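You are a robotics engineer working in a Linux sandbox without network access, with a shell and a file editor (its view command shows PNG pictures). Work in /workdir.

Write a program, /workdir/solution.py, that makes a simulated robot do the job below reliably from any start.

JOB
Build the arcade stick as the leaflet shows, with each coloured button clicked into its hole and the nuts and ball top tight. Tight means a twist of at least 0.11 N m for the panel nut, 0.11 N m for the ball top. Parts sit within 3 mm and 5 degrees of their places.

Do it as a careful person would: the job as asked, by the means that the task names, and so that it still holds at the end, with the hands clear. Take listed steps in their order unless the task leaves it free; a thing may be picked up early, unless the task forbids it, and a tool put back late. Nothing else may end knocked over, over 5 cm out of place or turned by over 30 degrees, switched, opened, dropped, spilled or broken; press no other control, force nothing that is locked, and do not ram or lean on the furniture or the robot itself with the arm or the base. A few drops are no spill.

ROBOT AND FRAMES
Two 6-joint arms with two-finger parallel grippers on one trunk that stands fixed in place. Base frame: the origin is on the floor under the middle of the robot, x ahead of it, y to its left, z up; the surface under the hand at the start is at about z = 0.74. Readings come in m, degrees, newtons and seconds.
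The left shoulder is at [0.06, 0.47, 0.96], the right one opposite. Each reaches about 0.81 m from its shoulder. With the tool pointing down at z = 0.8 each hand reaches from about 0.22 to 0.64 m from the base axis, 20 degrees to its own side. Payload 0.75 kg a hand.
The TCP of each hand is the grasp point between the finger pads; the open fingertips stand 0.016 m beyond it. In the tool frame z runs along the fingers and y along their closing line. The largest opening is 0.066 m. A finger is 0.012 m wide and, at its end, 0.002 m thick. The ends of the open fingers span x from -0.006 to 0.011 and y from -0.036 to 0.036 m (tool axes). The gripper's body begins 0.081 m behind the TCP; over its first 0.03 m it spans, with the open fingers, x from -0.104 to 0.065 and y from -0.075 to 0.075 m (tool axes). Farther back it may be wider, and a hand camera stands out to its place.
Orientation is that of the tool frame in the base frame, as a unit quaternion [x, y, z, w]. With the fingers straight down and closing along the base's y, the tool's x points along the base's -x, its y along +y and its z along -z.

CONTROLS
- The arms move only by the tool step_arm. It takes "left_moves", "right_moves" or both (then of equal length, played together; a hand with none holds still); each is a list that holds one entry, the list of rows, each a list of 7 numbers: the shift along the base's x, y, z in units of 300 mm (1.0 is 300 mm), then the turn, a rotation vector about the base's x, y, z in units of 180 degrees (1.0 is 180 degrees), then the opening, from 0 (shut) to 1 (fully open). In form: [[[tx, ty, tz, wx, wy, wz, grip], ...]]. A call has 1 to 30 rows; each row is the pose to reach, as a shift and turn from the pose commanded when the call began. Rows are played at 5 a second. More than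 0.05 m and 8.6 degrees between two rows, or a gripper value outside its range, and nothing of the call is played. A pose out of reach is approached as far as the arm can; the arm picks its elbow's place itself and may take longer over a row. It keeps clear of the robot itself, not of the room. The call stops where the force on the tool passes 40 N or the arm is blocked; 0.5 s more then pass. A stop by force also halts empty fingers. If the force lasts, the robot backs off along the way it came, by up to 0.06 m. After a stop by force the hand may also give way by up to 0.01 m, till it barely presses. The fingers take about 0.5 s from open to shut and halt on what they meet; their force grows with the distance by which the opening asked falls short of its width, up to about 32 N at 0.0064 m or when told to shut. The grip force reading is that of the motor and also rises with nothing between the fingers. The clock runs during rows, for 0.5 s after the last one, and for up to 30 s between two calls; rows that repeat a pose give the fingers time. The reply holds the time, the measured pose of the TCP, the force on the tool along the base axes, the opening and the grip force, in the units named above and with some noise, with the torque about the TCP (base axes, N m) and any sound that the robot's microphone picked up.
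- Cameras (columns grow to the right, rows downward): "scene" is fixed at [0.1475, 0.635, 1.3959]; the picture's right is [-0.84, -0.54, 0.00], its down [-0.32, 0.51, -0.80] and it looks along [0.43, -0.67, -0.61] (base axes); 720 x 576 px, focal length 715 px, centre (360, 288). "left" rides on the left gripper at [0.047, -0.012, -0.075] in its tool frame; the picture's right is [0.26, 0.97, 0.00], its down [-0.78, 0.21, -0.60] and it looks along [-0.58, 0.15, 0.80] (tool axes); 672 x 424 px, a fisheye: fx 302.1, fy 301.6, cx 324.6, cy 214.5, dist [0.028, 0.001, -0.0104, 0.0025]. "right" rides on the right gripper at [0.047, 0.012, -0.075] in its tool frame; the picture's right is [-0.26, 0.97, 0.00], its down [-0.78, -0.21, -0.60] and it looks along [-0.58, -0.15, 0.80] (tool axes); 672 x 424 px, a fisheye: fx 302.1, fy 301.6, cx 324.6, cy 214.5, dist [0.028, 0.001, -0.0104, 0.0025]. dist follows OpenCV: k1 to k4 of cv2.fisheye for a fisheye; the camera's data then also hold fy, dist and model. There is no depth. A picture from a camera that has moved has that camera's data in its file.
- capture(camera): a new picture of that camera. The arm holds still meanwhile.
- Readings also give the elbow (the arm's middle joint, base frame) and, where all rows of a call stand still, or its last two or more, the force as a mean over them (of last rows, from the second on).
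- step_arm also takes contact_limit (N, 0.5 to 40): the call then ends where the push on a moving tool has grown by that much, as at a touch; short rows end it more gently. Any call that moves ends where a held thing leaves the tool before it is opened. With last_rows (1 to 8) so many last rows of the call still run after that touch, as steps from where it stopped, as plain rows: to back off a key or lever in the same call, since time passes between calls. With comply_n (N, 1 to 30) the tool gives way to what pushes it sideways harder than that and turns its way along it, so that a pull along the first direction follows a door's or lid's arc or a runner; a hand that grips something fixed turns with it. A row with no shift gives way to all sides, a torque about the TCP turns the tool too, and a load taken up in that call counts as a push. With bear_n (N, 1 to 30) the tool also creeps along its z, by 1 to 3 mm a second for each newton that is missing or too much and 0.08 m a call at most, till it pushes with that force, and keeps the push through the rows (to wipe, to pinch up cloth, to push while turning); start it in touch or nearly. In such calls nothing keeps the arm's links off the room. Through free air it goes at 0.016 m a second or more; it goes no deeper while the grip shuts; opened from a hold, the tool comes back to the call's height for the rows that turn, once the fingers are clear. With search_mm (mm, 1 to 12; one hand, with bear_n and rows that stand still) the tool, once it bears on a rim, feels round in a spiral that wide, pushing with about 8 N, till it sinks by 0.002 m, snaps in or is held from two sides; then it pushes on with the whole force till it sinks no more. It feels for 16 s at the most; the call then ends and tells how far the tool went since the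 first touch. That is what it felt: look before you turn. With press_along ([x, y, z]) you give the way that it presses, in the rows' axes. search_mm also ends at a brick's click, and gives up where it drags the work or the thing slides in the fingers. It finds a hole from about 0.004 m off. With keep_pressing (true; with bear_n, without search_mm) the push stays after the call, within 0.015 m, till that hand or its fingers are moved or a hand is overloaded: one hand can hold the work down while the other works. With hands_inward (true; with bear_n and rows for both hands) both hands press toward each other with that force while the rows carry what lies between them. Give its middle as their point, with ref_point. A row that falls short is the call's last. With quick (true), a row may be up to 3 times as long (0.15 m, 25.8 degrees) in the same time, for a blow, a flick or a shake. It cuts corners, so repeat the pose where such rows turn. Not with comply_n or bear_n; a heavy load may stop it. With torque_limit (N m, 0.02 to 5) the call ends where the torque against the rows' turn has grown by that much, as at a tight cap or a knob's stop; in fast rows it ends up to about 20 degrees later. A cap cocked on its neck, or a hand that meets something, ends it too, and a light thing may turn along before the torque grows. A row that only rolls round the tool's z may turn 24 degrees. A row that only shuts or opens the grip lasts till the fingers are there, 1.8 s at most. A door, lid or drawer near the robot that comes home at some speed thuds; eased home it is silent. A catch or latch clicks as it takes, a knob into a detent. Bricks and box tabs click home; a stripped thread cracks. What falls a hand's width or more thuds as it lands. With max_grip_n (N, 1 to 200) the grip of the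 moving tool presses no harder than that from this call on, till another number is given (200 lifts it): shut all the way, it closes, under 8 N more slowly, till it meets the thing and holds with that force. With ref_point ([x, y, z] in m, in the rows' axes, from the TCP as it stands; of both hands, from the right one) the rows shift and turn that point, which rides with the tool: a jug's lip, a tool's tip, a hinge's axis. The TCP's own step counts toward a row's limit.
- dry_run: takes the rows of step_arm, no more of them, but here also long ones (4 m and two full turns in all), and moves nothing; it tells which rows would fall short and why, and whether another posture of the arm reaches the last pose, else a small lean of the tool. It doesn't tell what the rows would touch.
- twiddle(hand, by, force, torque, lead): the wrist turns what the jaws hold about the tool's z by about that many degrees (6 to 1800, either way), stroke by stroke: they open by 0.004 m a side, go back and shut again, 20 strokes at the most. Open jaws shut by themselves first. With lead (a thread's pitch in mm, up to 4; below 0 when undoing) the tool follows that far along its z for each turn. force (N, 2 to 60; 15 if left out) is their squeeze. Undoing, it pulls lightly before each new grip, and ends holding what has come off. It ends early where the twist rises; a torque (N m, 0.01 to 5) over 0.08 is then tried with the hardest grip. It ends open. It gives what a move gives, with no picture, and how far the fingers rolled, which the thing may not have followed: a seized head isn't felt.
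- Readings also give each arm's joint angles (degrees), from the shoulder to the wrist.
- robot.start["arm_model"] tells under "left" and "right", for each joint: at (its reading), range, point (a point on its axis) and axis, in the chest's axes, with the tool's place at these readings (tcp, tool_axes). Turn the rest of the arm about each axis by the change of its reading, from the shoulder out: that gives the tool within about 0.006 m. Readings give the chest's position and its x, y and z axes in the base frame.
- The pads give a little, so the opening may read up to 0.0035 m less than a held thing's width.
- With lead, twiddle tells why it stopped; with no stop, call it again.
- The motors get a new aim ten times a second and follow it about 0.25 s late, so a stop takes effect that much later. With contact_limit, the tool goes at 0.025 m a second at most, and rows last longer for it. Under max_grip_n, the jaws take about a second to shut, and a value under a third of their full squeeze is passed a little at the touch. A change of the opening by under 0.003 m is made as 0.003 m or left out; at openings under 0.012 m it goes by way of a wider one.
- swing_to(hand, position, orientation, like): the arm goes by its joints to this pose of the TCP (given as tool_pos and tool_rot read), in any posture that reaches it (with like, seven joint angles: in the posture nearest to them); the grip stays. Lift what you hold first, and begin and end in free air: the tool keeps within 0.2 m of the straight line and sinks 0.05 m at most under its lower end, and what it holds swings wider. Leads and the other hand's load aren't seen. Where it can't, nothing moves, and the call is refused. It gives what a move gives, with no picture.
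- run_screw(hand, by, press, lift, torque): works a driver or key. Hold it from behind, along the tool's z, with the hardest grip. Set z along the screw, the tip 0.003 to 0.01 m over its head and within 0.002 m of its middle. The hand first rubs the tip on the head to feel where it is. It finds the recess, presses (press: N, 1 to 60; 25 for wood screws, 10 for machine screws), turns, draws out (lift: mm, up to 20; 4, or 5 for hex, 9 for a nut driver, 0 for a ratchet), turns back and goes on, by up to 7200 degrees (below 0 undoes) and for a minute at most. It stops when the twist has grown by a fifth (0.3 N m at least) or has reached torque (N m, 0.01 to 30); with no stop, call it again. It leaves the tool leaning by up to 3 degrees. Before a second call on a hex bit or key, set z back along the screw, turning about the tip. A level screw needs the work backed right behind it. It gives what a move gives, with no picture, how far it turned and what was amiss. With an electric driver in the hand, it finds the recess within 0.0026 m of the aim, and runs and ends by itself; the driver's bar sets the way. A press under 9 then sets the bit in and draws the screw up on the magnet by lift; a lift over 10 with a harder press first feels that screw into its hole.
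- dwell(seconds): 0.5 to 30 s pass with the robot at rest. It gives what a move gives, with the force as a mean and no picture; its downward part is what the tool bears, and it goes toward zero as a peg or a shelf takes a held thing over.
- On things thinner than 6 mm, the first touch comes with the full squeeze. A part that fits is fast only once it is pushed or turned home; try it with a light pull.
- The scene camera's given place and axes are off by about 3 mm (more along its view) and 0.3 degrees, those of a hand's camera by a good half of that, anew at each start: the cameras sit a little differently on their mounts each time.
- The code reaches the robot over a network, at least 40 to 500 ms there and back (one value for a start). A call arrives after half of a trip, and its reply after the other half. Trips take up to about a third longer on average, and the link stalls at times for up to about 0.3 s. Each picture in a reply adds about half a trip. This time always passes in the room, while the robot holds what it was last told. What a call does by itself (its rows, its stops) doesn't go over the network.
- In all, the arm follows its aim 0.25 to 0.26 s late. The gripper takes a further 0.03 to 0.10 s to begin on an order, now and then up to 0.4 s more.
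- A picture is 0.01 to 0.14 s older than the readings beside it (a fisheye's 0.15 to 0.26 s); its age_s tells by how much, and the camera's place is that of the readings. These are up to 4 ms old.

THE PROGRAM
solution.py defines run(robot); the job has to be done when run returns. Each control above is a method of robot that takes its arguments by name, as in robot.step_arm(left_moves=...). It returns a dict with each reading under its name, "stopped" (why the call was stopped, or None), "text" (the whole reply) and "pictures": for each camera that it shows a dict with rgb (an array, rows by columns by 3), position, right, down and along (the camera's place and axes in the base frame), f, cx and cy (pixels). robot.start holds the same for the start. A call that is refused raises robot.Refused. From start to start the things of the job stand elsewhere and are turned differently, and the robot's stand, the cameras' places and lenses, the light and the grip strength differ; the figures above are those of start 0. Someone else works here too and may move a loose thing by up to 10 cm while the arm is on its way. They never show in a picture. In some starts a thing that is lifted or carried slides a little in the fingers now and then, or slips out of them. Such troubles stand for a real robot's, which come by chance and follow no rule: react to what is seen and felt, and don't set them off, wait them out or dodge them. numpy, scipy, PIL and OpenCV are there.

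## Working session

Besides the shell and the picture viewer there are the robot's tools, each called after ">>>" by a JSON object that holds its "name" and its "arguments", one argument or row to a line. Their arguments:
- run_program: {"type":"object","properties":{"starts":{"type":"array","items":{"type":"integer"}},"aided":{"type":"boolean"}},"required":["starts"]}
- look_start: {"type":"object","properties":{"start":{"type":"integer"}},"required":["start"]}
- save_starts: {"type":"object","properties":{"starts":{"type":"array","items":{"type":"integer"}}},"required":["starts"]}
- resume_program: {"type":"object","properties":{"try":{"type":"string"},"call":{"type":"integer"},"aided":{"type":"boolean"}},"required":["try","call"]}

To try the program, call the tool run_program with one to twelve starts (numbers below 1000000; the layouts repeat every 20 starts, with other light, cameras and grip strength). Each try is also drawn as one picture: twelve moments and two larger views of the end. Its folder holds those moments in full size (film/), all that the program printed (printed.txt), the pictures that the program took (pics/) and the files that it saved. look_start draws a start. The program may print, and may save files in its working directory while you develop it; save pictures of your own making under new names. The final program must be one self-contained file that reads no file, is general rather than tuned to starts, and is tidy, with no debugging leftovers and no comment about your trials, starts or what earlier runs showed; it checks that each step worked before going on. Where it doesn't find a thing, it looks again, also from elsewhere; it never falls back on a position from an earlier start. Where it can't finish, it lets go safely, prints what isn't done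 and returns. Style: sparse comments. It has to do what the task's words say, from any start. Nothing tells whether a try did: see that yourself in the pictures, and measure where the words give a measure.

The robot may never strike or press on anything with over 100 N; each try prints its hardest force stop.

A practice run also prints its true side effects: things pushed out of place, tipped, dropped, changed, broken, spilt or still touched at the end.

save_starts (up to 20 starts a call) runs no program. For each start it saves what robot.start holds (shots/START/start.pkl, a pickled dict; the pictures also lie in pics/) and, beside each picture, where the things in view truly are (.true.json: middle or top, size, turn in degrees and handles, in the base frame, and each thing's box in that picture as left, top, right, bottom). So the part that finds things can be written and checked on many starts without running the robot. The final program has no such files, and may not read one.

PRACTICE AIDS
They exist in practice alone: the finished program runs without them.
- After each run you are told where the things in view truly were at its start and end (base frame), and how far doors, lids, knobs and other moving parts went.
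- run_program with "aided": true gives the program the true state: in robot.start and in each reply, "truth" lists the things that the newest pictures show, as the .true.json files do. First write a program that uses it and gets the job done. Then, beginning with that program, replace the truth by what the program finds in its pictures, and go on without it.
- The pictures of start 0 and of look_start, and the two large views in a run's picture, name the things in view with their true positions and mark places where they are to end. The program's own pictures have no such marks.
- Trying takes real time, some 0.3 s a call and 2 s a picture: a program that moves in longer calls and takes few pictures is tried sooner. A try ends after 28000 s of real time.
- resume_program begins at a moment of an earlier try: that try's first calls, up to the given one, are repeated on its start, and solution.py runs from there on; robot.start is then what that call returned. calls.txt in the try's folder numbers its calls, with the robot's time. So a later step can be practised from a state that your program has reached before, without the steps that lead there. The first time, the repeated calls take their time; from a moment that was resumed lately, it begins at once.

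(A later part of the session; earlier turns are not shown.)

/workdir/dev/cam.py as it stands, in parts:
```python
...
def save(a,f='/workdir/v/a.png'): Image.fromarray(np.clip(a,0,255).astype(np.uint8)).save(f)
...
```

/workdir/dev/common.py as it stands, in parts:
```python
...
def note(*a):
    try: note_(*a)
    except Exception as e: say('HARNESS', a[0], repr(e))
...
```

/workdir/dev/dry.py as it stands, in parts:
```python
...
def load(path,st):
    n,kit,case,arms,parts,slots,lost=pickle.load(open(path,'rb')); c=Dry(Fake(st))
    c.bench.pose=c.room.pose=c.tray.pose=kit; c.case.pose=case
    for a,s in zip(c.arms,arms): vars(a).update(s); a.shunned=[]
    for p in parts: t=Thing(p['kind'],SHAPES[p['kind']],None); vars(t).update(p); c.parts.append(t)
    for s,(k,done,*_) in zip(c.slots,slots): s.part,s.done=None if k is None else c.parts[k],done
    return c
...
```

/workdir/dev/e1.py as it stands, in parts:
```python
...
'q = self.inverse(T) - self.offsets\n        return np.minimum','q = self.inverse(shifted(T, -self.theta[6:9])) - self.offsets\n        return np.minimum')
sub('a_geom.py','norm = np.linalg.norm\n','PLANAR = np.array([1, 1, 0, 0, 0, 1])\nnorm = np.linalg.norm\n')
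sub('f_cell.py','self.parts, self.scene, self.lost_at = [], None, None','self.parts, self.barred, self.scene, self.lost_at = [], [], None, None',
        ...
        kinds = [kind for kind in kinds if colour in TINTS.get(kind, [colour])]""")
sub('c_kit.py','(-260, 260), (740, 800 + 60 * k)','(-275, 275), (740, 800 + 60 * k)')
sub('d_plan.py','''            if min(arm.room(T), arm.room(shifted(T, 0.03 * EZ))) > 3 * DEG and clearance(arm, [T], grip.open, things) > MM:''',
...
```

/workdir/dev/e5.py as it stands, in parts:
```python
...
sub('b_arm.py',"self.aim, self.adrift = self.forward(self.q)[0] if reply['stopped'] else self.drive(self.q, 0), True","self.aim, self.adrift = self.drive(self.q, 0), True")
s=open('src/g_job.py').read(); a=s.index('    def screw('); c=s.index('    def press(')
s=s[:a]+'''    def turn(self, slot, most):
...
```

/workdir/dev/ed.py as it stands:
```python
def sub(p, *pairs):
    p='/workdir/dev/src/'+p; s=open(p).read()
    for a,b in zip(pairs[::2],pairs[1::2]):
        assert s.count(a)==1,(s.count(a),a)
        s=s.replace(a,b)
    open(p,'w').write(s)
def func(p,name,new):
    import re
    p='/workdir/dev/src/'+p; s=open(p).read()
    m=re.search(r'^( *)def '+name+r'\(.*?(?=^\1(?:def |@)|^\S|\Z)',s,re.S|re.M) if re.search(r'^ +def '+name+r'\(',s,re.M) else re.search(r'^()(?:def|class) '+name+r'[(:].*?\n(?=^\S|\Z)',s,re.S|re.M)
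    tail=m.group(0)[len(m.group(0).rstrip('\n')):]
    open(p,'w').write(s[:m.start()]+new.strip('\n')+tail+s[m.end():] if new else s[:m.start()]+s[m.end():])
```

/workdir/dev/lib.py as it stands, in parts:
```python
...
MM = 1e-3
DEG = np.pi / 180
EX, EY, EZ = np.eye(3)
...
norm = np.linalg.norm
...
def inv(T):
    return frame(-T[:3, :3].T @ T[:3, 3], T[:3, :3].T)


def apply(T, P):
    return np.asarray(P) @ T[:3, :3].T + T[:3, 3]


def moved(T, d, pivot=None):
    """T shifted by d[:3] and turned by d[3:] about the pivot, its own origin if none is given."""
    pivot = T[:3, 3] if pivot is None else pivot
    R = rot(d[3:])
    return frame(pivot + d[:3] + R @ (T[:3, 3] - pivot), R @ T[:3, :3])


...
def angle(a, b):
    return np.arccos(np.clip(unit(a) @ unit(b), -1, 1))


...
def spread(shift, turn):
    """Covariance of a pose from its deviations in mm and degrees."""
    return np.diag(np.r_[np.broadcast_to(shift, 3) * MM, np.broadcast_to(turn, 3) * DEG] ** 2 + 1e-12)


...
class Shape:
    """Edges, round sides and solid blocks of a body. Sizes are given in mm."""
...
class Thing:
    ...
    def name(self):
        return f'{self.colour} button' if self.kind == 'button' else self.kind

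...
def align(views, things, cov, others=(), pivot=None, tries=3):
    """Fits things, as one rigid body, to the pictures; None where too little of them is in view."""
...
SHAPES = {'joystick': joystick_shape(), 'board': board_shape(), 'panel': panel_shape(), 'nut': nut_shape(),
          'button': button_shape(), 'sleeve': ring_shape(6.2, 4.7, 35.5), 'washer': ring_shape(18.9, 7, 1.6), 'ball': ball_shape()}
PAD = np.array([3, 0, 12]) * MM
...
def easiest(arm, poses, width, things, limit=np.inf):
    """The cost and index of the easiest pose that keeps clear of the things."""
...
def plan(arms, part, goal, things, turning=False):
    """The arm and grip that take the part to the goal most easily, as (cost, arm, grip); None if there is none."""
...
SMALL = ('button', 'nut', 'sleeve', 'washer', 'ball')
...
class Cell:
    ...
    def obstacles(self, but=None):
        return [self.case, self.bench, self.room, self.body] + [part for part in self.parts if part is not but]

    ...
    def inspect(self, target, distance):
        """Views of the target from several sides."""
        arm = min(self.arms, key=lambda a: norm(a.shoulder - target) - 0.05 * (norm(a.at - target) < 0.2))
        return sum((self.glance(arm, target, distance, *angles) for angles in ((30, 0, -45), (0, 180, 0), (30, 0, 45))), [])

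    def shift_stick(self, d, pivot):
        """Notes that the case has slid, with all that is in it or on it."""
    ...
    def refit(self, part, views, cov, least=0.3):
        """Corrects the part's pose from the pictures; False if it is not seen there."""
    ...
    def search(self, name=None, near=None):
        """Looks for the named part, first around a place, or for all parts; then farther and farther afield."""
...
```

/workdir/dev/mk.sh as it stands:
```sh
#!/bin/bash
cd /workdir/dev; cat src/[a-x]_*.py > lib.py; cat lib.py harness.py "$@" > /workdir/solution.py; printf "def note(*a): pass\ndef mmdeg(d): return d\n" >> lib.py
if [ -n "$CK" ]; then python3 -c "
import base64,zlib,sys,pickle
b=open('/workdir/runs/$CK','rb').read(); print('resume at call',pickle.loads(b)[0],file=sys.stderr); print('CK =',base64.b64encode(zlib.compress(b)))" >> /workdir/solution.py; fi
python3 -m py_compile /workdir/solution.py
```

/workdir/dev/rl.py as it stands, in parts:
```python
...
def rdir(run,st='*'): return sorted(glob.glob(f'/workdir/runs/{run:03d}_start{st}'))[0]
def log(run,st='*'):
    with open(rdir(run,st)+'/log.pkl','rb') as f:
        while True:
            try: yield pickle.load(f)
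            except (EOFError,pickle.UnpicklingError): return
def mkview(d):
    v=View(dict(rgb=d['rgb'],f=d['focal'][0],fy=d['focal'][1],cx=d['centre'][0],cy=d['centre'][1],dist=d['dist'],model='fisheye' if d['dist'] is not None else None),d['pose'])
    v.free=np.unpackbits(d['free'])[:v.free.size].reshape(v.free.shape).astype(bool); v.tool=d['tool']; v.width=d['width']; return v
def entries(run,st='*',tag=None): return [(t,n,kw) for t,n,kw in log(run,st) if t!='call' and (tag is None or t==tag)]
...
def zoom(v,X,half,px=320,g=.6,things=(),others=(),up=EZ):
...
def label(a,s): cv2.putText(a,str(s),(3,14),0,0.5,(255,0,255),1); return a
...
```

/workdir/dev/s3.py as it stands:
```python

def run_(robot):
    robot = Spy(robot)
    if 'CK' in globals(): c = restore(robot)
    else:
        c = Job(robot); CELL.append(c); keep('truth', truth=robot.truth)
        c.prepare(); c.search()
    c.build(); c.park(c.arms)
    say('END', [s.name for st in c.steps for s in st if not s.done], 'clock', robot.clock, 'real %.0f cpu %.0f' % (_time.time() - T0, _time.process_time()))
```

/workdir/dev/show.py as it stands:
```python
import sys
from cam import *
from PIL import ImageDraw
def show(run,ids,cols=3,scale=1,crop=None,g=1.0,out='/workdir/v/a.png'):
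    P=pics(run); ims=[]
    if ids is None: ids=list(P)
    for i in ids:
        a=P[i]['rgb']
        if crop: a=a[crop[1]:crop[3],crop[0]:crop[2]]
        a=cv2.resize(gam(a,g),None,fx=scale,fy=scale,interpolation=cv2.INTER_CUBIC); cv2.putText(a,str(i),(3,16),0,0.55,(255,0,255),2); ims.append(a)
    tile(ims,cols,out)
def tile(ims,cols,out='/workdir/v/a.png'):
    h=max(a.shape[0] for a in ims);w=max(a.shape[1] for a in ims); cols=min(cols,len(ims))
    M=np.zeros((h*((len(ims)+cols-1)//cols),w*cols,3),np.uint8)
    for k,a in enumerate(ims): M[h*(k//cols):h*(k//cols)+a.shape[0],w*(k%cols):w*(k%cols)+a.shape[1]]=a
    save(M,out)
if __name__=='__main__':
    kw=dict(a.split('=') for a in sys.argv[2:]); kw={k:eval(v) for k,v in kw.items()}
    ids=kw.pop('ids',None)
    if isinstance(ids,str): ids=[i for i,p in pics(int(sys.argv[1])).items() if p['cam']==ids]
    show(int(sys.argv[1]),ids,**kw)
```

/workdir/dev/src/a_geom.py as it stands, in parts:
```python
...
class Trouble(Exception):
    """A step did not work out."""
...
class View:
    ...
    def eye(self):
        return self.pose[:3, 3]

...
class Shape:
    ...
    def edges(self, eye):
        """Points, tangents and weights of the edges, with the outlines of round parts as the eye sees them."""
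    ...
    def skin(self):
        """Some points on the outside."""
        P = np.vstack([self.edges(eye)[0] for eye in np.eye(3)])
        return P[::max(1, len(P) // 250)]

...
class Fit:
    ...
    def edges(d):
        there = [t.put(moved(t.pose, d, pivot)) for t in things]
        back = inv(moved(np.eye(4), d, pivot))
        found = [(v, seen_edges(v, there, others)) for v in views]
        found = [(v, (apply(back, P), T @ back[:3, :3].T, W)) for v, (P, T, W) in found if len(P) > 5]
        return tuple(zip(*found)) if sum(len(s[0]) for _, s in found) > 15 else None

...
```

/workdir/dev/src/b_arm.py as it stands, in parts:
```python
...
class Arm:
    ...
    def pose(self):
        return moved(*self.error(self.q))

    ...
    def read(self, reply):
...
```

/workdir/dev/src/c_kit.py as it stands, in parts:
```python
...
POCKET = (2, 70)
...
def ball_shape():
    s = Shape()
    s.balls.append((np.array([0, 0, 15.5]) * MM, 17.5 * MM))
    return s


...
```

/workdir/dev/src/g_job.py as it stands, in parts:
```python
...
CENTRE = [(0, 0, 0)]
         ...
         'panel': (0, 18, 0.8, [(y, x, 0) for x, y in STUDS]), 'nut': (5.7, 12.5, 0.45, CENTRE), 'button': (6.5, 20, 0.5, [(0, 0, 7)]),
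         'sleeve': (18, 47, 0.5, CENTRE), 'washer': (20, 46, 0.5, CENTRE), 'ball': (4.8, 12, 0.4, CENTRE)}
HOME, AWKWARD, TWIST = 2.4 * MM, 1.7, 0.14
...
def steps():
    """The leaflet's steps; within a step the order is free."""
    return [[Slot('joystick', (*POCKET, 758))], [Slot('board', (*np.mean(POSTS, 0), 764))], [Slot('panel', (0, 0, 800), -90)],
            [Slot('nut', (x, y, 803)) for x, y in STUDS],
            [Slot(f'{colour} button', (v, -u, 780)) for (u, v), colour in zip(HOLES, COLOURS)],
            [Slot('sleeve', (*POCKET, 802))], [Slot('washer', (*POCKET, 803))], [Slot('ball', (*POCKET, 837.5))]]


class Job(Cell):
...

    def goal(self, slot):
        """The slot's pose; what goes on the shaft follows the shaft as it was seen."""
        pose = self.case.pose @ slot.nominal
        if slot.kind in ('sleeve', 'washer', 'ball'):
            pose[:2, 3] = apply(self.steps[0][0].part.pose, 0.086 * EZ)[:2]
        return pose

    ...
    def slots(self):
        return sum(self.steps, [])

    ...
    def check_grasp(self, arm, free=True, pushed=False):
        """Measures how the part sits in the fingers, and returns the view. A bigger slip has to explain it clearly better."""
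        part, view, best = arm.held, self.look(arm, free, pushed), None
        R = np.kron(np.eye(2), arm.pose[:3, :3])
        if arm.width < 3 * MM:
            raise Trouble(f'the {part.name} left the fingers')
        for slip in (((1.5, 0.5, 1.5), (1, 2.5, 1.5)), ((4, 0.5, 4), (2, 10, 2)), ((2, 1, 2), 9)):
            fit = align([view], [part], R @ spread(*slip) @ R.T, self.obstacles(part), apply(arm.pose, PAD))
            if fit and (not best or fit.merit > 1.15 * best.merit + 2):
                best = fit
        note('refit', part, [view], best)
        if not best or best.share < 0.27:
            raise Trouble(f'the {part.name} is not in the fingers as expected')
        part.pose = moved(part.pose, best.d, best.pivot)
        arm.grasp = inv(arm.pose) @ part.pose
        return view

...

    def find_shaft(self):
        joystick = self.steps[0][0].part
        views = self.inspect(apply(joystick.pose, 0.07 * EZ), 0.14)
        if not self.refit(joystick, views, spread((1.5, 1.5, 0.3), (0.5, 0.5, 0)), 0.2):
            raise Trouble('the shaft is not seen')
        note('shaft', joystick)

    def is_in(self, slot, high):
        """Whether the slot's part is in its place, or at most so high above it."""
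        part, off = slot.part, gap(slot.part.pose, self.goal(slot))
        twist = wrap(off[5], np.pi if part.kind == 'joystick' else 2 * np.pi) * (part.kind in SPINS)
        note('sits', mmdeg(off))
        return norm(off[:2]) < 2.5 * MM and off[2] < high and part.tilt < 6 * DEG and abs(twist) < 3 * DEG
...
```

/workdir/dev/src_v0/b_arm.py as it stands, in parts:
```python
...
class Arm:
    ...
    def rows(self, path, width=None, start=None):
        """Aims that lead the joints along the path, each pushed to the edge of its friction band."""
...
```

```bash
cd /workdir/dev; cat > t98.py <<'E'
from rl import *
import sys
run,st,a,b=map(int,sys.argv[1:5]); names=sys.argv[5:]
last=None
for t,n,kw in log(run,st):
    if t=='call' and a<=n<=b and kw['reply'].get('truth'):
        s=[(x['name'],x['centre'],x.get('yaw'),x.get('tilt')) for x in kw['reply']['truth'] if any(k in x['name'] for k in names)]
        if s!=last and s: print(n,s); last=s
E
python3 - <<'E'
import json,glob
f=glob.glob('/workdir/shots/0/pics/*scene.true.json')[0]; d=json.load(open(f)); print([ (x['name']) for x in (d['things'] if isinstance(d,dict) else d)])
E
python3 t98.py 40 100 1485 2072 ball top joy | cut -c1-200 | head -50
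```

```text
['encoder board', 'joystick unit', 'top panel', 'shaft sleeve', 'dust washer', 'panel nut', 'panel nut', 'panel nut', 'panel nut', 'blue arcade button', 'red arcade button', 'yellow arcade button', 'white arcade button', 'white arcade button', 'yellow arcade button', 'blue arcade button']
1485 [('joystick unit', [0.554, 0.09, 0.801], 89.0, 0), ('top panel', [0.551, 0.021, 0.801], -91.0, 0)]
1621 [('joystick unit', [0.555, 0.09, 0.801], 89.0, 0), ('top panel', [0.551, 0.021, 0.801], -91.0, 0)]
1990 [('joystick unit', [0.554, 0.09, 0.802], 88.0, 1), ('top panel', [0.551, 0.021, 0.801], -91.0, 0)]
1991 [('joystick unit', [0.553, 0.09, 0.802], 89.0, 1), ('top panel', [0.551, 0.021, 0.801], -91.0, 0)]
1992 [('joystick unit', [0.553, 0.09, 0.803], 89.0, 1), ('top panel', [0.551, 0.021, 0.801], -91.0, 0)]
1993 [('joystick unit', [0.555, 0.09, 0.801], 89.0, 0), ('top panel', [0.551, 0.021, 0.801], -91.0, 0)]
2004 [('joystick unit', [0.554, 0.091, 0.801], 88.0, 0), ('top panel', [0.551, 0.021, 0.801], -91.0, 0)]
2010 [('joystick unit', [0.555, 0.09, 0.801], 88.0, 1), ('top panel', [0.551, 0.021, 0.801], -91.0, 0)]
2011 [('joystick unit', [0.554, 0.091, 0.801], 88.0, 0), ('top panel', [0.551, 0.021, 0.801], -91.0, 0)]
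2013 [('joystick unit', [0.554, 0.09, 0.801], 89.0, 0), ('top panel', [0.551, 0.021, 0.801], -91.0, 0)]
2014 [('joystick unit', [0.554, 0.091, 0.801], 88.0, 0), ('top panel', [0.551, 0.021, 0.801], -91.0, 0)]
2017 [('joystick unit', [0.555, 0.09, 0.801], 89.0, 0), ('top panel', [0.551, 0.021, 0.801], -91.0, 0)]
2018 [('joystick unit', [0.555, 0.091, 0.801], 88.0, 0), ('top panel', [0.551, 0.021, 0.801], -91.0, 0)]
2019 [('joystick unit', [0.554, 0.091, 0.801], 88.0, 0), ('top panel', [0.551, 0.021, 0.801], -91.0, 0)]
2021 [('joystick unit', [0.555, 0.09, 0.801], 89.0, 0), ('top panel', [0.551, 0.021, 0.801], -91.0, 0)]
2022 [('joystick unit', [0.554, 0.091, 0.801], 88.0, 0), ('top panel', [0.551, 0.021, 0.801], -91.0, 0)]
2023 [('joystick unit', [0.555, 0.09, 0.801], 89.0, 0), ('top panel', [0.551, 0.021, 0.801], -91.0, 0)]
2024 [('joystick unit', [0.554, 0.091, 0.801], 88.0, 0), ('top panel', [0.551, 0.021, 0.801], -91.0, 0)]
2025 [('joystick unit', [0.555, 0.09, 0.801], 89.0, 0), ('top panel', [0.551, 0.021, 0.801], -91.0, 0)]
2026 [('joystick unit', [0.555, 0.091, 0.801], 88.0, 1), ('top panel', [0.551, 0.021, 0.801], -91.0, 0)]
2027 [('joystick unit', [0.555, 0.09, 0.801], 89.0, 0), ('top panel', [0.551, 0.021, 0.801], -91.0, 0)]
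2028 [('joystick unit', [0.555, 0.091, 0.801], 88.0, 0), ('top panel', [0.551, 0.021, 0.801], -91.0, 0)]
2029 [('joystick unit', [0.555, 0.09, 0.801], 89.0, 0), ('top panel', [0.551, 0.021, 0.801], -91.0, 0)]
2030 [('joystick unit', [0.555, 0.092, 0.802], 88.0, 2), ('top panel', [0.551, 0.021, 0.801], -91.0, 0)]
2031 [('joystick unit', [0.555, 0.091, 0.801], 89.0, 0), ('top panel', [0.551, 0.021, 0.801], -91.0, 0)]
2033 [('joystick unit', [0.555, 0.09, 0.801], 89.0, 0), ('top panel', [0.551, 0.021, 0.801], -91.0, 0)]
2034 [('joystick unit', [0.555, 0.091, 0.801], 88.0, 1), ('top panel', [0.551, 0.021, 0.801], -91.0, 0)]
2035 [('joystick unit', [0.555, 0.09, 0.801], 89.0, 0), ('top panel', [0.551, 0.021, 0.801], -91.0, 0)]
2036 [('joystick unit', [0.555, 0.091, 0.801], 88.0, 0), ('top panel', [0.551, 0.021, 0.801], -91.0, 0)]
2037 [('joystick unit', [0.555, 0.09, 0.801], 89.0, 0), ('top panel', [0.551, 0.021, 0.801], -91.0, 0)]
2038 [('joystick unit', [0.555, 0.091, 0.802], 88.0, 1), ('top panel', [0.551, 0.021, 0.801], -91.0, 0)]
2039 [('joystick unit', [0.555, 0.09, 0.801], 90.0, 0), ('top panel', [0.551, 0.021, 0.801], -91.0, 0)]
2040 [('joystick unit', [0.555, 0.091, 0.801], 88.0, 0), ('top panel', [0.551, 0.021, 0.801], -91.0, 0)]
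2041 [('joystick unit', [0.555, 0.09, 0.801], 89.0, 0), ('top panel', [0.551, 0.021, 0.801], -91.0, 0)]
2042 [('joystick unit', [0.555, 0.091, 0.801], 88.0, 0), ('top panel', [0.551, 0.021, 0.801], -91.0, 0)]
2045 [('joystick unit', [0.555, 0.09, 0.801], 89.0, 0), ('top panel', [0.551, 0.021, 0.801], -91.0, 0)]
2046 [('joystick unit', [0.555, 0.091, 0.801], 88.0, 0), ('top panel', [0.551, 0.021, 0.801], -91.0, 0)]
2047 [('joystick unit', [0.555, 0.09, 0.801], 89.0, 0), ('top panel', [0.551, 0.021, 0.801], -91.0, 0)]
2048 [('joystick unit', [0.555, 0.091, 0.801], 88.0, 0), ('top panel', [0.551, 0.021, 0.801], -91.0, 0)]
2049 [('joystick unit', [0.555, 0.09, 0.801], 89.0, 0), ('top panel', [0.551, 0.021, 0.801], -91.0, 0)]
2050 [('joystick unit', [0.555, 0.091, 0.801], 88.0, 0), ('top panel', [0.551, 0.021, 0.801], -91.0, 0)]
2051 [('joystick unit', [0.555, 0.09, 0.801], 89.0, 0), ('top panel', [0.551, 0.021, 0.801], -91.0, 0)]
2052 [('joystick unit', [0.555, 0.091, 0.801], 88.0, 0), ('top panel', [0.551, 0.021, 0.801], -91.0, 0)]
2053 [('joystick unit', [0.555, 0.09, 0.801], 89.0, 0), ('top panel', [0.551, 0.021, 0.801], -91.0, 0)]
2054 [('joystick unit', [0.555, 0.091, 0.801], 88.0, 0), ('top panel', [0.551, 0.021, 0.801], -91.0, 0)]
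```

```bash
cd /workdir/dev; cat > t99.py <<'E'
from rl import *
import sys
run,st,a,b=map(int,sys.argv[1:5])
L=entries(run,st); views=[];ims=[]
for t,n,kw in L:
    if a<=n<=b:
        if t=='look': views.append((n,mkview(kw['view']),kw))
        if t=='refit' and kw['kind']=='joystick':
            J=Thing('joystick',SHAPES['joystick'],kw['pose'])
            for n_,v,k in views[-3:]:
                oth=[Thing(p[0],SHAPES[p[0]],p[1]) for p in k['parts'] if p[0]!='joystick']
                ims.append(label(zoom(v,apply(J.pose,.075*EZ),.022,330,.6,[J],oth),n_))
save(tile(ims,3),'/workdir/dev/z.png') if False else cv2.imwrite('z.png',tile(ims,3)[...,::-1])
E
cat show.py; python3 t99.py 40 100 1485 1960
```

```text
import sys
from cam import *
from PIL import ImageDraw
def show(run,ids,cols=3,scale=1,crop=None,g=1.0,out='/workdir/v/a.png'):
    P=pics(run); ims=[]
    if ids is None: ids=list(P)
    for i in ids:
        a=P[i]['rgb']
        if crop: a=a[crop[1]:crop[3],crop[0]:crop[2]]
        a=cv2.resize(gam(a,g),None,fx=scale,fy=scale,interpolation=cv2.INTER_CUBIC); cv2.putText(a,str(i),(3,16),0,0.55,(255,0,255),2); ims.append(a)
    tile(ims,cols,out)
def tile(ims,cols,out='/workdir/v/a.png'):
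    h=max(a.shape[0] for a in ims);w=max(a.shape[1] for a in ims); cols=min(cols,len(ims))
    M=np.zeros((h*((len(ims)+cols-1)//cols),w*cols,3),np.uint8)
    for k,a in enumerate(ims): M[h*(k//cols):h*(k//cols)+a.shape[0],w*(k%cols):w*(k%cols)+a.shape[1]]=a
    save(M,out)
if __name__=='__main__':
    kw=dict(a.split('=') for a in sys.argv[2:]); kw={k:eval(v) for k,v in kw.items()}
    ids=kw.pop('ids',None)
    if isinstance(ids,str): ids=[i for i,p in pics(int(sys.argv[1])).items() if p['cam']==ids]
    show(int(sys.argv[1]),ids,**kw)Traceback (most recent call last):
  File "/workdir/dev/t99.py", line 13, in <module>
    save(tile(ims,3),'/workdir/dev/z.png') if False else cv2.imwrite('z.png',tile(ims,3)[...,::-1])
                                                                             ~~~~~~~~~~~^^^^^^^^^^
TypeError: 'NoneType' object is not subscriptable
```

View /workdir/dev/z.png

```text
The path /workdir/dev/z.png does not exist. Please provide a valid path.
```

View /workdir/v/a.png

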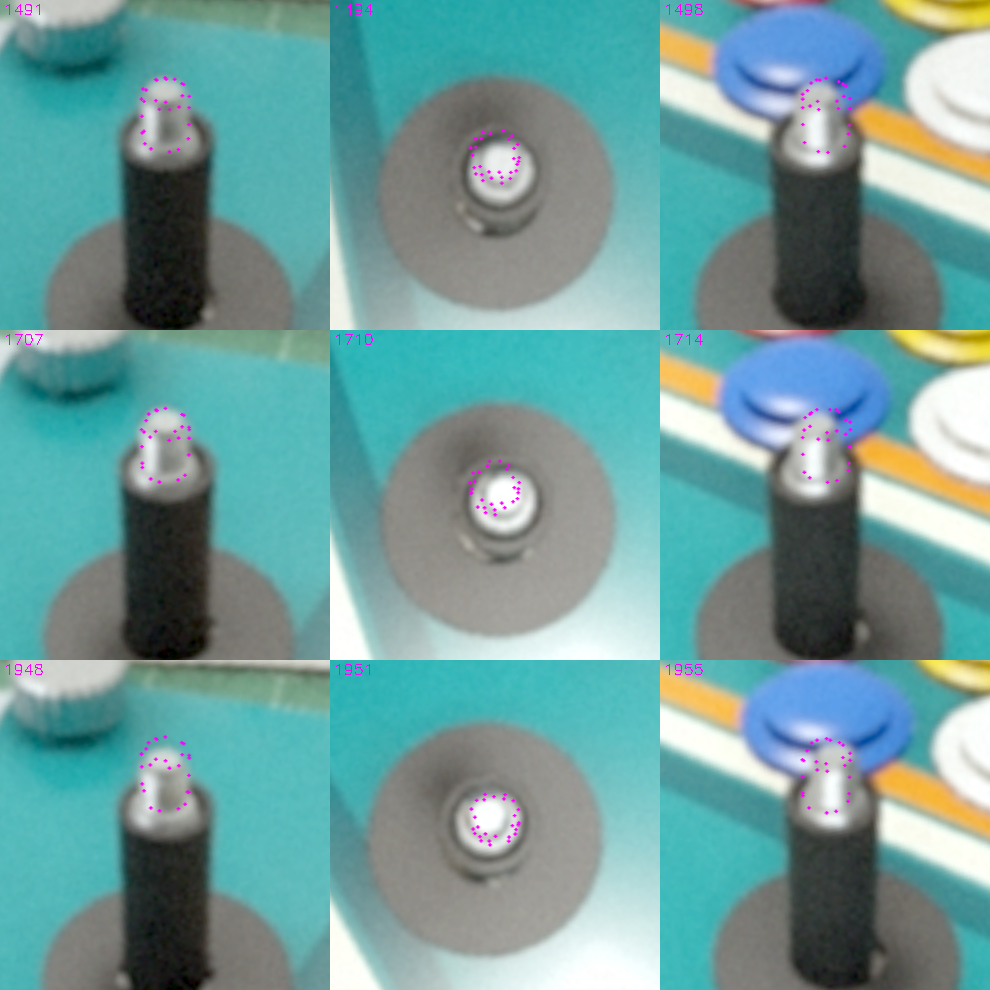

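```bash
cd /workdir/dev; ./mk.sh common.py s3.py; cat > t100.py <<'E'
from rl import *
import re,sys,lib
def ball(r): s=Shape(); s.balls.append((np.array([0,0,15.5])*MM,r*MM)); return s
for run,st in [(40,s) for s in (100,102,105,108,114,116,118)]+[(39,s) for s in (101,104,106,109)]:
    txt=open(rdir(run,st)+'/out.txt').read(); n0=int(re.search(r'^(\d+) SLOT sleeve',txt,re.M).group(1))
    views=[]; rows=[]
    for t,n,kw in log(run,st):
        if n<n0: continue
        if t=='look': views.append(kw)
        if t=='refit' and kw['kind']=='joystick':
            k=views[-1]; vs=[mkview(x['view']) for x in views[-3:]]; C=inv(k['case'])
            parts=[Thing(p[0],SHAPES[p[0]],p[1]) for p in k['parts']]
            s='J'+str((apply(C,apply(kw['pose'],.086*EZ))*1e3).round(1)[:2])
            sl=[p for p,q in zip(parts,k['parts']) if p.kind=='sleeve' and q[3]]
            if sl:
                f=align(vs,sl,spread((1.5,1.5,1),(.5,.5,0)),[p for p in parts if p is not sl[0]],sl[0].middle); P=moved(sl[0].pose,f.d,f.pivot)
                s+=' S'+str((apply(C,apply(P,.042*EZ))*1e3).round(1))+' %.2f/%d'%(f.share,f.count)
            rows.append(s)
        if t=='refit' and kw['kind']=='ball': last=kw,views[-3:]
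    kw,vw=last; vs=[mkview(x['view']) for x in vw]; C=inv(vw[-1]['case']); o=[]
    parts=[Thing(p[0],SHAPES[p[0]],p[1]) for p in vw[-1]['parts'] if p[0]!='ball']
    for r in (17.1,17.3,17.5,17.7,17.9):
        b=Thing('ball',ball(r),kw['pose']); f=align(vs,[b],spread(3,0),parts,b.middle); o.append((f.share,r,(apply(C,b.middle+f.d[:3])*1e3).round(1)))
    print(run,st,' | '.join(rows)); print('     ball',' '.join('%.2f'%x[0] for x in o),max(o,key=lambda x:x[0])[1:],o[2][2])
E
python3 t100.py
```

```text
40 100 J[ 2.8 69.2] | J[ 1.7 69. ] S[  2.9  69.3 843.9] 0.59/101 | J[ 1.8 68.8] S[  3.2  69.  843.7] 0.54/90 | J[ 4.3 69.5] S[  3.4  69.4 844.2] 0.54/102
     ball 0.55 0.63 0.62 0.52 0.45 (17.3, array([  2.8,  69.8, 855.2])) [  2.9  69.7 855. ]
40 102 J[ 2.3 69.3] | J[ 2.7 68.8] S[  2.3  68.8 844. ] 0.60/120
     ball 0.66 0.68 0.56 0.49 0.44 (17.3, array([  2.3,  69.7, 854.4])) [  2.5  69.5 854.3]
40 105 J[ 2.5 69.9] | J[ 2.7 69.7] S[  2.3  69.4 844.2] 0.62/104
     ball 0.62 0.69 0.68 0.55 0.44 (17.3, array([  1.9,  70.7, 854.5])) [  2.   70.8 854.5]
40 108 J[ 2.8 68.9] | J[ 2.4 69.2] S[  1.8  69.2 843.9] 0.68/114
     ball 0.59 0.71 0.75 0.64 0.51 (17.5, array([  2.5,  69.9, 854.2])) [  2.5  69.9 854.2]
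40 114 J[ 2.1 70.1] | J[ 1.9 69.8] S[  1.4  69.6 844. ] 0.58/123
     ball 0.62 0.58 0.52 0.46 0.40 (17.1, array([  1.5,  71.1, 854.1])) [  1.9  71.  854.8]
40 116 J[ 1.7 70.1] | J[ 2.  69.8] S[  1.9  69.7 844. ] 0.59/120
     ball 0.67 0.69 0.63 0.52 0.44 (17.3, array([  1. ,  71.4, 854.3])) [  1.1  71.3 854.1]
40 118 J[ 2.2 69.9] | J[ 2.3 69.8] S[  2.4  69.8 844.3] 0.55/125
     ball 0.62 0.67 0.63 0.58 0.48 (17.3, array([  1.7,  71. , 854.7])) [  1.9  70.9 854.6]
39 101 J[ 2.  70.2] | J[ 2.1 70.1] S[  2.8  70.5 844. ] 0.62/118
     ball 0.62 0.68 0.59 0.48 0.42 (17.3, array([  1.8,  70.9, 854.7])) [  1.9  70.8 854.4]
39 104 J[ 2.4 70. ] | J[ 1.5 69.6] S[  2.8  70.2 843.7] 0.65/99
     ball 0.61 0.68 0.63 0.54 0.45 (17.3, array([  2.1,  70.9, 854.8])) [  2.3  70.9 854.6]
39 106 J[ 1.4 70.2] | J[ 1.7 69.6] S[  2.   70.4 844.2] 0.65/116
     ball 0.72 0.69 0.64 0.57 0.46 (17.1, array([  1.4,  71. , 854. ])) [  1.7  70.6 853.6]
39 109 J[ 1.4 70.1] | J[ 1.6 70. ] S[  1.2  69.8 844.1] 0.58/120
     ball 0.52 0.53 0.53 0.48 0.44 (17.3, array([  1.8,  71.3, 855.3])) [  2.1  71.2 855.3]
```

```bash
cd /workdir/dev; cat src/e_find.py; cat ed.py
```

```text
TINTS = {'button': ('red', 'yellow', 'blue', 'white'), 'ball': ('red',), 'nut': ('white', 'black'), 'sleeve': ('black',)}
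TILTS = {'button': range(0, 181, 18), 'nut': range(0, 181, 18), 'sleeve': (0, 30, 60, 75, 90), 'washer': (0, 15, 30), 'ball': (0,),
         'joystick': (0, 15, 32, 70, 95, 120), 'board': (0, 15), 'panel': (0, 8)}


def grid(*axes):
    return np.stack(np.meshgrid(*axes, indexing='ij'), -1).reshape(-1, len(axes))


def scene_view(picture):
    return View(picture, frame(picture['position'], np.transpose([picture['right'], picture['down'], picture['along']])))


def locate(view, things, centres):
    """The pose on the table, near one of the centres, that lays the things on the scene's picture; None if they do not show."""
    offsets = grid(*[np.arange(-0.08, 0.08, 0.005)] * 2, [0])
    found = []
    for centre, yaw in itertools.product(centres, np.arange(-30, 31, 3) * DEG):
        pose = frame(centre, rot(EZ * yaw))
        score = scan([view], [t.put(pose @ t.pose) for t in things], offsets, 3, 150)[0]
        found.append((score.max(), shifted(pose, offsets[score.argmax()])))
    pose = max(found, key=lambda f: f[0])[1]
    fit = align([view], [t.put(pose @ t.pose) for t in things], spread((5, 5, 3), (0.3, 0.3, 2)), pivot=pose[:3, 3] + MAT * EZ)
    if not fit or fit.share < 0.25:
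        return None
    pose = moved(pose, fit.d, fit.pivot)
    return frame(apply(pose, MAT * EZ) * (1, 1, 0), rot(EZ * heading(pose[:3, 0])))


def ground(P, things):
    """The height of the highest level block under each point."""
    z = np.full(len(P), TABLE)
    for thing in things:
        Q = apply(inv(thing.pose), P)[:, :2]
        drums = [((x - r, y - r), (x + r, y + r, top)) for x, y, r, _, top in thing.shape.drums]
        for low, high in thing.shape.boxes + drums if thing.axis[2] > 0.99 else ():
            z = np.maximum(z, ((Q > low[:2]) & (Q < high[:2])).all(1) * (high[2] + thing.at[2]))
    return z


def resting(thing, things):
    """The thing, raised or lowered till it rests on the others."""
    P = apply(thing.pose, thing.shape.skin)
    return thing.put(shifted(thing.pose, (ground(P, things) - P[:, 2]).max() * EZ))


def blobs(views, known, P):
    """The places on the grid P where the views agree on a clump of edges that the known things do not explain."""
    shape, P = P.shape[:2], P.reshape(-1, 3).copy()
    P[:, 2] = ground(P, [t for t in known if t.kind in ('case', 'bench', 'panel')]) + 0.012
    total, count = np.zeros((2, len(P)))
    for view in views:
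        size, way = view.edge_field()
        for u, v in np.round(view.project(seen_edges(view, [t for t in known if len(t.shape.P) or t.shape.balls])[0])).astype(int):
            size[max(v - 3, 0):v + 4, max(u - 3, 0):u + 4] = 0
        plain, c, s = (cv2.GaussianBlur(size * k, (0, 0), 9) for k in (1, np.cos(way), np.sin(way)))
        uv = view.project(P)
        seen = view.shows(uv) & (norm(P - view.eye, axis=1) < view.focal[0] / 700)
        total += seen * np.log(view.sample(plain - np.hypot(c, s), uv.reshape(*shape, 2)).ravel() + 0.01)
        count += seen
    value = ndimage.gaussian_filter((np.exp(total / np.maximum(count, 1)) * (count > 1)).reshape(shape), 1.5)
    peaks = np.nonzero(((value == ndimage.maximum_filter(value, 5)) & (value > 0.04)).ravel())[0]
    return P[peaks[np.argsort(-value.ravel()[peaks])]]


def best_views(views, place, size, known, count=4):
    """The views that show the place best, from different sides."""
    P = place + size * grid((-0.4, 0, 0.4), (-0.4, 0, 0.4), (0, 0.4))
    worth = []
    for view in views:
        seen = view.shows(view.project(P))
        for thing in known:
            seen &= ~thing.hides(P, view.eye, -2 * MM) | (thing.distance(P) < 0)
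        worth.append(seen.mean() ** 2 / max(norm(place - view.eye) * 300 / view.focal[0], 0.15) ** 1.5)
    worth, chosen = np.array(worth), []
    while len(chosen) < count and worth.max(initial=0) > 1.0:
        chosen.append(views[worth.argmax()])
        worth *= [1 - np.exp(-(angle(v.eye - place, chosen[-1].eye - place) / (20 * DEG)) ** 2) * (0.7 + 0.3 * (v is chosen[-1])) for v in views]
    return chosen


def turns(kind, tilts):
    """Orientations of a part, spread evenly over these tilts in degrees."""
    spins = {'joystick': range(0, 180, 15), 'board': range(0, 360, 12), 'panel': range(0, 360, 4)}.get(kind, (0,))
    return [rot(level(way) * tilt * DEG) @ rot(EZ * spin * DEG) for tilt in tilts for spin in spins
            for way in np.linspace(0, 2 * np.pi, max(1, round(20 * np.sin(tilt * DEG))), endpoint=False)]


def tint(P, views, known):
    """The name of the colour that the pictures show at these points."""
    pixels = []
    for view in views:
        uv = view.project(P)
        seen = view.shows(uv)
        for thing in known:
            seen &= ~thing.hides(P, view.eye, MM)
        white = np.percentile(view.rgb[::8, ::8][view.free[::8, ::8]], 80, axis=0)
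        pixels.append(view.sample(view.rgb, uv[None])[0][seen] / white)
    r, g, b = np.vstack(pixels).T
    shares = {'red': r > 1.6 * np.maximum(g, b) + 0.05, 'yellow': (g > 1.5 * b + 0.05) & (r > 0.8 * g) & (r < 1.6 * g), 'blue': b > 1.5 * r + 0.08}
    shares = {name: mask.sum() / (len(r) + 1) for name, mask in shares.items()}
    name = max(shares, key=shares.get)
    return name if shares[name] > 0.35 else 'black' if (r + g + b < 0.9).sum() > 0.6 * len(r) else 'white'


def polish(part, views, known, cov):
    """A copy of the part, fitted to the pictures and with its colour; None if it cannot be what they show."""
    near = [t for t in known if t.kind != 'room' and t.distance(part.middle[None])[0] < part.size + 0.05]
    for reaches in ((5, 4, 3), (3, 2, 2)) if part.size < 0.05 else ((9, 7, 5), (5, 4, 3), (3, 2, 2)):
        sets = [seen_edges(view, [part], near) for view in views]
        shown = [(view, edges) for view, edges in zip(views, sets) if len(edges[0]) > 5]
        if not shown:
            return None
        fit = Fit(*zip(*shown), part.middle, cov, np.zeros(6), reaches, slack=1.5)
        part = part.put(moved(part.pose, fit.d, fit.pivot))
    part.merit, part.share = fit.matched - 0.35 * fit.count, fit.matched / (fit.count + 10)
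    if part.kind in TINTS:
        part.colour = tint(part.middle + 0.7 * (apply(part.pose, part.shape.skin) - part.middle), views, near)
    return part if part.colour in TINTS.get(part.kind, [None]) else None


def hunt(kind, place, views, known, tilts):
    """The part of this kind that fits the pictures best near the place, or None."""
    part = Thing(kind, SHAPES[kind], frame())
    small = part.size < 0.05
    step, reach = (3 * MM, 5) if small else (6 * MM, round(0.4 * part.size / (6 * MM)))
    side = step * np.arange(-reach, reach + 1)
    offsets = grid(side, side, (-0.01, -0.005, 0, 0.005) if small else (-0.007, 0.002))
    floor = [t for t in known if t.kind in ('case', 'bench', 'panel')]
    found = []
    for R in turns(kind, tilts):
        guess = resting(part.put(frame(place - R @ part.middle, R)), floor)
        score, weight = scan(views, [guess], offsets, 2 if small else 4, 40 if small else 60)
        found.append((score.max() / np.sqrt(weight + 1), guess.put(shifted(guess.pose, offsets[score.argmax()]))))
    found = sorted(found, key=lambda f: -f[0])[:8]
    fits = [polish(guess, views, known, spread(0.7 * step / MM, (6, 6, 5) if max(tilts) else (3, 3, 5))) for _, guess in found]
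    return max(filter(None, fits), key=lambda p: p.merit, default=None)


def recognise(kinds, place, views, known, tumbled):
    """The part, of one of these kinds, that explains best what the views show at the place; None if none does."""
    views = kinds and best_views(views, place, Thing(None, SHAPES[kinds[0]], frame()).size, known)
    if len(views) < 2:
        return None
    colour = tint(place + grid(*[(-0.005, 0, 0.005)] * 3), views, [])
    if colour in ('red', 'yellow') or colour == 'blue' and place[2] < RIM:
        kinds = [kind for kind in kinds if colour in TINTS.get(kind, [colour])]
    fits = [hunt(kind, place, views, known, TILTS[kind] if tumbled else (0,)) for kind in kinds]
    note('blob', place, colour, fits)
    return max(filter(None, fits), key=lambda p: p.merit, default=None)


def overlap(a, b):
    return min(a.distance(apply(b.pose, b.shape.skin)).min(), b.distance(apply(a.pose, a.shape.skin)).min(), a.distance(b.middle[None])[0]) < -3 * MM
def sub(p, *pairs):
    p='/workdir/dev/src/'+p; s=open(p).read()
    for a,b in zip(pairs[::2],pairs[1::2]):
        assert s.count(a)==1,(s.count(a),a)
        s=s.replace(a,b)
    open(p,'w').write(s)
def func(p,name,new):
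    import re
    p='/workdir/dev/src/'+p; s=open(p).read()
    m=re.search(r'^( *)def '+name+r'\(.*?(?=^\1(?:def |@)|^\S|\Z)',s,re.S|re.M) if re.search(r'^ +def '+name+r'\(',s,re.M) else re.search(r'^()(?:def|class) '+name+r'[(:].*?\n(?=^\S|\Z)',s,re.S|re.M)
    tail=m.group(0)[len(m.group(0).rstrip('\n')):]
    open(p,'w').write(s[:m.start()]+new.strip('\n')+tail+s[m.end():] if new else s[:m.start()]+s[m.end():])
```

```bash
cd /workdir/dev; cp -r src src_v9; python3 - <<'E'
from ed import *
sub('c_kit.py','15.5]) * MM, 17.5 * MM','15.5]) * MM, 17.3 * MM')
sub('a_geom.py','''        """Some points on the outside."""
        P = np.vstack([self.edges(eye)[0] for eye in np.eye(3)])
        return P[::max(1, len(P) // 250)]''','''        """Some points on the outside of a part, whose underside is flat."""
        P = np.vstack([self.edges(eye)[0] for eye in np.eye(3)])
        return np.maximum(P[::max(1, len(P) // 250)], (-1, -1, 0))''')
sub('g_job.py',"'ball': (4.8, 12, 0.4, CENTRE)","'ball': (5.5, 12, 0.4, CENTRE)",'(*POCKET, 837.5)','(*POCKET, 838.8)',
"self.obstacles(part), apply(arm.pose, PAD))","self.obstacles(part), pivot)",
"""        R = np.kron(np.eye(2), arm.pose[:3, :3])
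""","""        R, pivot = np.kron(np.eye(2), arm.pose[:3, :3]), part.middle if part.kind == 'ball' else apply(arm.pose, PAD)
""")
func('g_job.py','goal','''
    def goal(self, slot):
        return self.case.pose @ slot.nominal
''')
func('g_job.py','find_shaft','''
    def find_shaft(self):
        """Measures where the shaft's tip stands, by the sleeve once that is on, and moves there the slots of what goes on it."""
        joystick, sleeve = self.slots[0], self.slots[-3]
        part, tip = (sleeve.part, 0.042) if sleeve.done else (joystick.part, 0.086)
        views = self.inspect(apply(part.pose, (tip - 0.016) * EZ), 0.14)
        if not self.refit(part, views, spread((1.5, 1.5, 0.5), (0.5, 0.5, 0)), 0.25):
            raise Trouble('the shaft is not seen')
        for slot in self.slots[-3:]:
            slot.nominal[:2, 3] = apply(inv(self.case.pose) @ part.pose, tip * EZ)[:2]
        note('shaft', sleeve.nominal[:2, 3] * 1e3)
''')
E
sed -i "s/    elif tag == 'shaft': .*/    elif tag == 'shaft': say(tag, a[0])/" common.py
grep -n "skin" src/*.py | cut -c1-170; ./mk.sh common.py s3.py; W=120 ./f.sh 40 100 0 99999 'blob|found|settle|sink|look|truth' | awk '/SLOT board/{f=1} /SLOT panel/{f=0} f' | head -40;  W=120 ./f.sh 40 108 0 99999 'blob|found|settle|sink|look|truth' | awk '/SLOT board/{f=1} /SLOT panel/{f=0} f' | head -20
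```

```text
src/a_geom.py:298:    def skin(self):
src/e_find.py:45:    P = apply(thing.pose, thing.shape.skin)
src/e_find.py:120:        part.colour = tint(part.middle + 0.7 * (apply(part.pose, part.shape.skin) - part.middle), views, near)
src/e_find.py:156:    return min(a.distance(apply(b.pose, b.shape.skin)).min(), b.distance(apply(a.pose, a.shape.skin)).min(), a.distance(b.middle[None])[0]) < -3 * MM
src/f_cell.py:42:            points = np.vstack([points, apply(arm.grasp, arm.held.shape.skin)])
src/f_cell.py:57:        tops = [apply(p.pose, p.shape.skin)[:, 2].max() for p in self.parts if p is not arm.held]
src/g_job.py:95:        hover = max(apply(part.pose, part.shape.skin)[:, 2].max() - apply(T, PAD)[2], 0) + 0.022
src/g_job.py:211:        if any(there.distance(apply(p.pose, p.shape.skin)).min() < 3 * MM for p in self.parts if not p.fitted):
161 SLOT board [-48. -30.] clock 372.5 real 260 cpu 39 mem 642
161 STAGE red button [-112.1 -85.8 765.1] t0 s0.65 right lean 15 -> red button [-170. -20. 764.3] t0 s0.65
167 refit button [-0.11 0.27 -0.12 -0.01 -0.07 -0.] n 95 sh 0.66 -> [-112.14 -85.57 750.08]
175 at pick err [-0.5 0.01 -0.89 -0.23 0.34 0.25] -0.000891492472473443
176 shut width 31.9 of 33.0 13.5
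178 refit button [-0.62 -0.15 0.51 -0.05 -0.29 0.08] n 93 sh 0.58 -> [-111.92 -84.52 774.04]
181 refit button [0.15 0.07 -0.32 -0.08 0.38 -0.07] n 92 sh 0.68 -> [-169.62 -21.48 768.69]
192 refit button [1.49 3.16 0.08 0.01 -0.03 0.] n 91 sh 0.68 -> [-168.49 -16.84 749.38]
210 drawn [-24.86 19.03 0.] [-24.62 19.61 0.27] [16.2 -11.9 -7.9]
210 slid [-24.62 19.61 0. 0. 0. 0.] [-24.62 19.61 0. 0. 0. 0.]
217 scene [0.25 -0.85 -0.05 0.01 0.01 0.22] 0.5745991654798815
217 PLAN board [-149.5 90.3 765.8] t0 s0.61 right cost 3.71 lean 30
221 refit board [-0.96 0.76 0.48 0.1 -0.17 -0.27] n 219 sh 0.68 -> [-150.44 91.05 760.47]
226 at pick err [-0.9 -0.47 -0.32 -0.38 0.31 -0.04] -0.0003156663610721644
227 shut width 10.9 of 12.0 22.0
229 refit board [-0.72 -0.06 0.96 7.74 -0.27 -0.29] n 104 sh 0.59 -> [-151. 91.36 789.27]
229 TROUBLE the board cannot be set down the way it is held
232 refit board [-0.24 -0.72 0.71 0.32 0.35 -0.05] n 104 sh 0.66 -> [-169.67 60.3 770.97]
239 refit board [0.59 1.92 0.03 -0.01 -0.02 -0.58] n 102 sh 0.46 -> [-169.4 61.91 748.13]
242 scene [0.27 -0.79 -0.05 0.01 0.01 0.22] 0.5730346498054409
242 SLOT board [-48. -30.] clock 543.3 real 336 cpu 43 mem 642
242 PLAN board [-169.4 61.9 754.] t0 s0.61 right cost 2.95 lean 30
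245 refit board [0.56 0.81 -0.12 -0.04 -0.07 -0.78] n 97 sh 0.42 -> [-168.83 62.71 748.01]
258 PLAN board [-170.8 59.9 765.6] t12 s0.61 right cost 3.31 lean 20
264 refit board [0.13 0.07 0.13 0.07 0.9 0.24] n 384 sh 0.68 -> [-170.69 61.24 760.]
268 at pick err [-2.39 1.4 6.29 0.02 -0.06 0.4] 0.006289113281538361
283 TROUBLE the fingers missed the board
287 scene [0.28 -0.82 -0.05 0.01 0.01 0.22] 0.5768957837469076
287 SLOT board [-48. -30.] clock 681.4 real 391 cpu 50 mem 642
287 PLAN board [-170.7 60.1 765.8] t12 s0.61 right cost 4.03 lean 20
290 refit board [0.13 -0.22 -0.16 0.19 0.85 0.28] n 383 sh 0.67 -> [-170.57 61.12 759.89]
297 at pick err [-0.13 0.51 0.21 -0.1 -0.2 0.37] 0.0002081044579156366
298 shut width 15.1 of 16.0 21.9
300 refit board [0.58 0.08 2.78 -0.11 -0.65 -0.14] n 314 sh 0.67 -> [-170.36 61.43 783.23]
303 refit board [0.03 -0.03 -0. -0.01 -0.22 -0.02] n 244 sh 0.71 -> [-71.88 -11.73 786.82]
312 refit board [-0.33 0.03 0.1 -0.3 0.27 -0.09] n 142 sh 0.65 -> [-73.02 -9.82 777.44]
312 seat 0 off 0.68 [-0.49 0.47 13.44 -0.28 0.1 -0.01]
322 refit board [-0.21 0. 0.2 0.27 0.63 0.31] n 224 sh 0.65 -> [-72.81 -10.25 764.2]
322 sits [-0.28 0.03 0.2 0.27 0.63 0.31]
191 SLOT board [-48. -30.] clock 449.6 real 358 cpu 73 mem 615
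191 STAGE nut [-116.4 -111.9 757.4] t0 s0.65 right lean 10 -> nut [-170. -20. 753.6] t0 s0.65
197 refit nut [0.08 -0.09 -0.37 -0.02 0.03 -0.] n 47 sh 0.76 -> [-116.32 -112.03 751.16]
203 at pick err [-0.25 -0.69 -0.83 -0.22 -0.05 0.08] -0.0008293676210016088
204 shut width 20.8 of 22.0 26.2
206 refit nut [0.26 -0.27 0.52 -0.17 -0.04 -0.01] n 37 sh 0.95 -> [-116.19 -112.28 776.95]
209 refit nut [0.31 0.22 -0.72 -0.63 0.34 0.02] n 37 sh 0.87 -> [-169.6 -20. 765.56]
216 refit nut [0.04 0.16 0.1 0.03 -0.04 0.] n 37 sh 0.74 -> [-169.96 -19.84 747.8]
234 drawn [-27.28 21.03 0.] [-26.87 21.57 0.31] [14.6 -13.3 -8.7]
234 slid [-26.87 21.57 0. 0. 0. 0.] [-26.87 21.57 0. 0. 0. 0.]
241 scene [0.41 -0.58 0.01 -0.01 -0. 0.07] 0.6145831657353931
241 PLAN board [-149.3 90.1 765.7] t0 s0.66 right cost 3.61 lean 30
245 refit board [-1.59 0.93 0.61 -0.01 -0.12 -0.06] n 204 sh 0.66 -> [-150.85 91.07 760.46]
250 at pick err [-0.8 -1.06 -2.32 -0.15 0.12 -0.06] -0.002316017680102922
251 shut width 10.9 of 12.0 22.1
253 refit board [-0.64 -0.67 -0.57 2.92 -0.28 -0.71] n 96 sh 0.68 -> [-150.09 91.45 786.74]
256 refit board [-0.27 0.04 -0.1 0.41 -0.25 -0.34] n 97 sh 0.59 -> [-74.94 -8.15 785.55]
265 refit board [-0.07 -0.05 0.04 0.18 -0.05 -0.13] n 84 sh 0.53 -> [-74.7 -7.45 776.82]
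265 seat 0 off 0.98 [0.16 0.96 12.82 0.29 -0.22 -0.04]
271 seat 0 off 0.65 [-0.55 0.03 12.18 0.22 -0.03 0.15]
```

```bash
cd /workdir/dev; cat > t101.py <<'E'
from dry import *
for run,st in [(40,100),(40,108),(40,116),(40,118)]:
    cks=sorted(glob.glob(rdir(run,st)+'/ck_*.pkl'),key=lambda f:int(f.split('_')[-1][:-4]))
    for d in (0,15,31,38,45,53):
        c=load(cks[1],st); way=c.bench.pose[:3,:3]@(-.79,.61,0); c.shift_stick(np.r_[d*MM*way,0,0,0],c.case.at)
        b=[p for p in c.parts if p.kind=='board'][0]; c.parts=[p for p in c.parts if p.kind not in SMALL]; s=''
        for arm in c.arms:
            ch=plan([arm],b,c.goal(c.slots[1]),c.obstacles(b))
            s+=f' {arm.name[0]} '+(f'{ch[0]:.2f} lean {angle(ch[2].pose[:3,2],-EZ)/DEG:.0f} w{ch[2].width*1e3:.0f} c{ch[2].cost}' if ch else '-')
            if ch: s+=' (%.2f %.2f)'%tuple(easiest(arm,[P@ch[2].pose],w,c.obstacles(b))[0] for P,w in ((b.pose,ch[2].open),(c.goal(c.slots[1]),ch[2].loose)))
        print(st,d,'%.3f'%norm((c.left.shoulder-c.case.at)[:2]),s)
E
time python3 t101.py
```

```text
100 0 0.721  l - r -
100 15 0.706  l - r 3.91 lean 30 w12 c0.5 (1.36 2.05)
100 31 0.691  l - r 3.69 lean 30 w12 c0.5 (1.41 1.78)
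100 38 0.684  l - r -
100 45 0.677  l - r -
100 53 0.669  l - r -
108 0 0.725  l - r 3.69 lean 30 w12 c0.5 (1.13 2.06)
108 15 0.710  l - r 3.42 lean 30 w12 c0.5 (1.13 1.78)
108 31 0.694  l - r 3.31 lean 30 w12 c0.5 (1.20 1.60)
108 38 0.687  l - r -
108 45 0.680  l - r -
108 53 0.672  l - r -
116 0 0.688  l 3.42 lean 45 w7 c0.2 (0.88 2.34) r 1.05 lean 20 w12 c0 (0.46 0.59)
116 15 0.673  l 1.94 lean 35 w7 c0.2 (0.55 1.19) r 1.03 lean 20 w12 c0 (0.46 0.57)
116 31 0.657  l 1.44 lean 30 w7 c0.2 (0.41 0.83) r 1.01 lean 15 w12 c0 (0.73 0.28)
116 38 0.650  l - r 1.55 lean 15 w12 c0 (1.28 0.27)
116 45 0.644  l - r 2.28 lean 15 w16 c0.3 (1.45 0.53)
116 53 0.636  l - r 2.28 lean 15 w16 c0.3 (1.45 0.53)
118 0 0.657  l 1.38 lean 30 w7 c0.2 (0.46 0.73) r 0.54 lean 15 w12 c0 (0.36 0.18)
118 15 0.642  l 1.07 lean 25 w7 c0.2 (0.32 0.55) r 0.53 lean 15 w12 c0 (0.36 0.17)
118 31 0.626  l 0.83 lean 20 w7 c0.2 (0.23 0.41) r 0.53 lean 15 w12 c0 (0.36 0.17)
118 38 0.619  l 2.10 lean 20 w12 c0 (0.98 1.12) r 1.06 lean 15 w12 c0 (0.89 0.17)
118 45 0.613  l - r 1.18 lean 15 w16 c0.3 (0.58 0.30)
118 53 0.605  l 2.98 lean 20 w16 c0.3 (0.25 2.42) r 1.18 lean 15 w16 c0.3 (0.58 0.30)
real	0m7.208s
user	0m7.151s
sys	0m0.082s
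```

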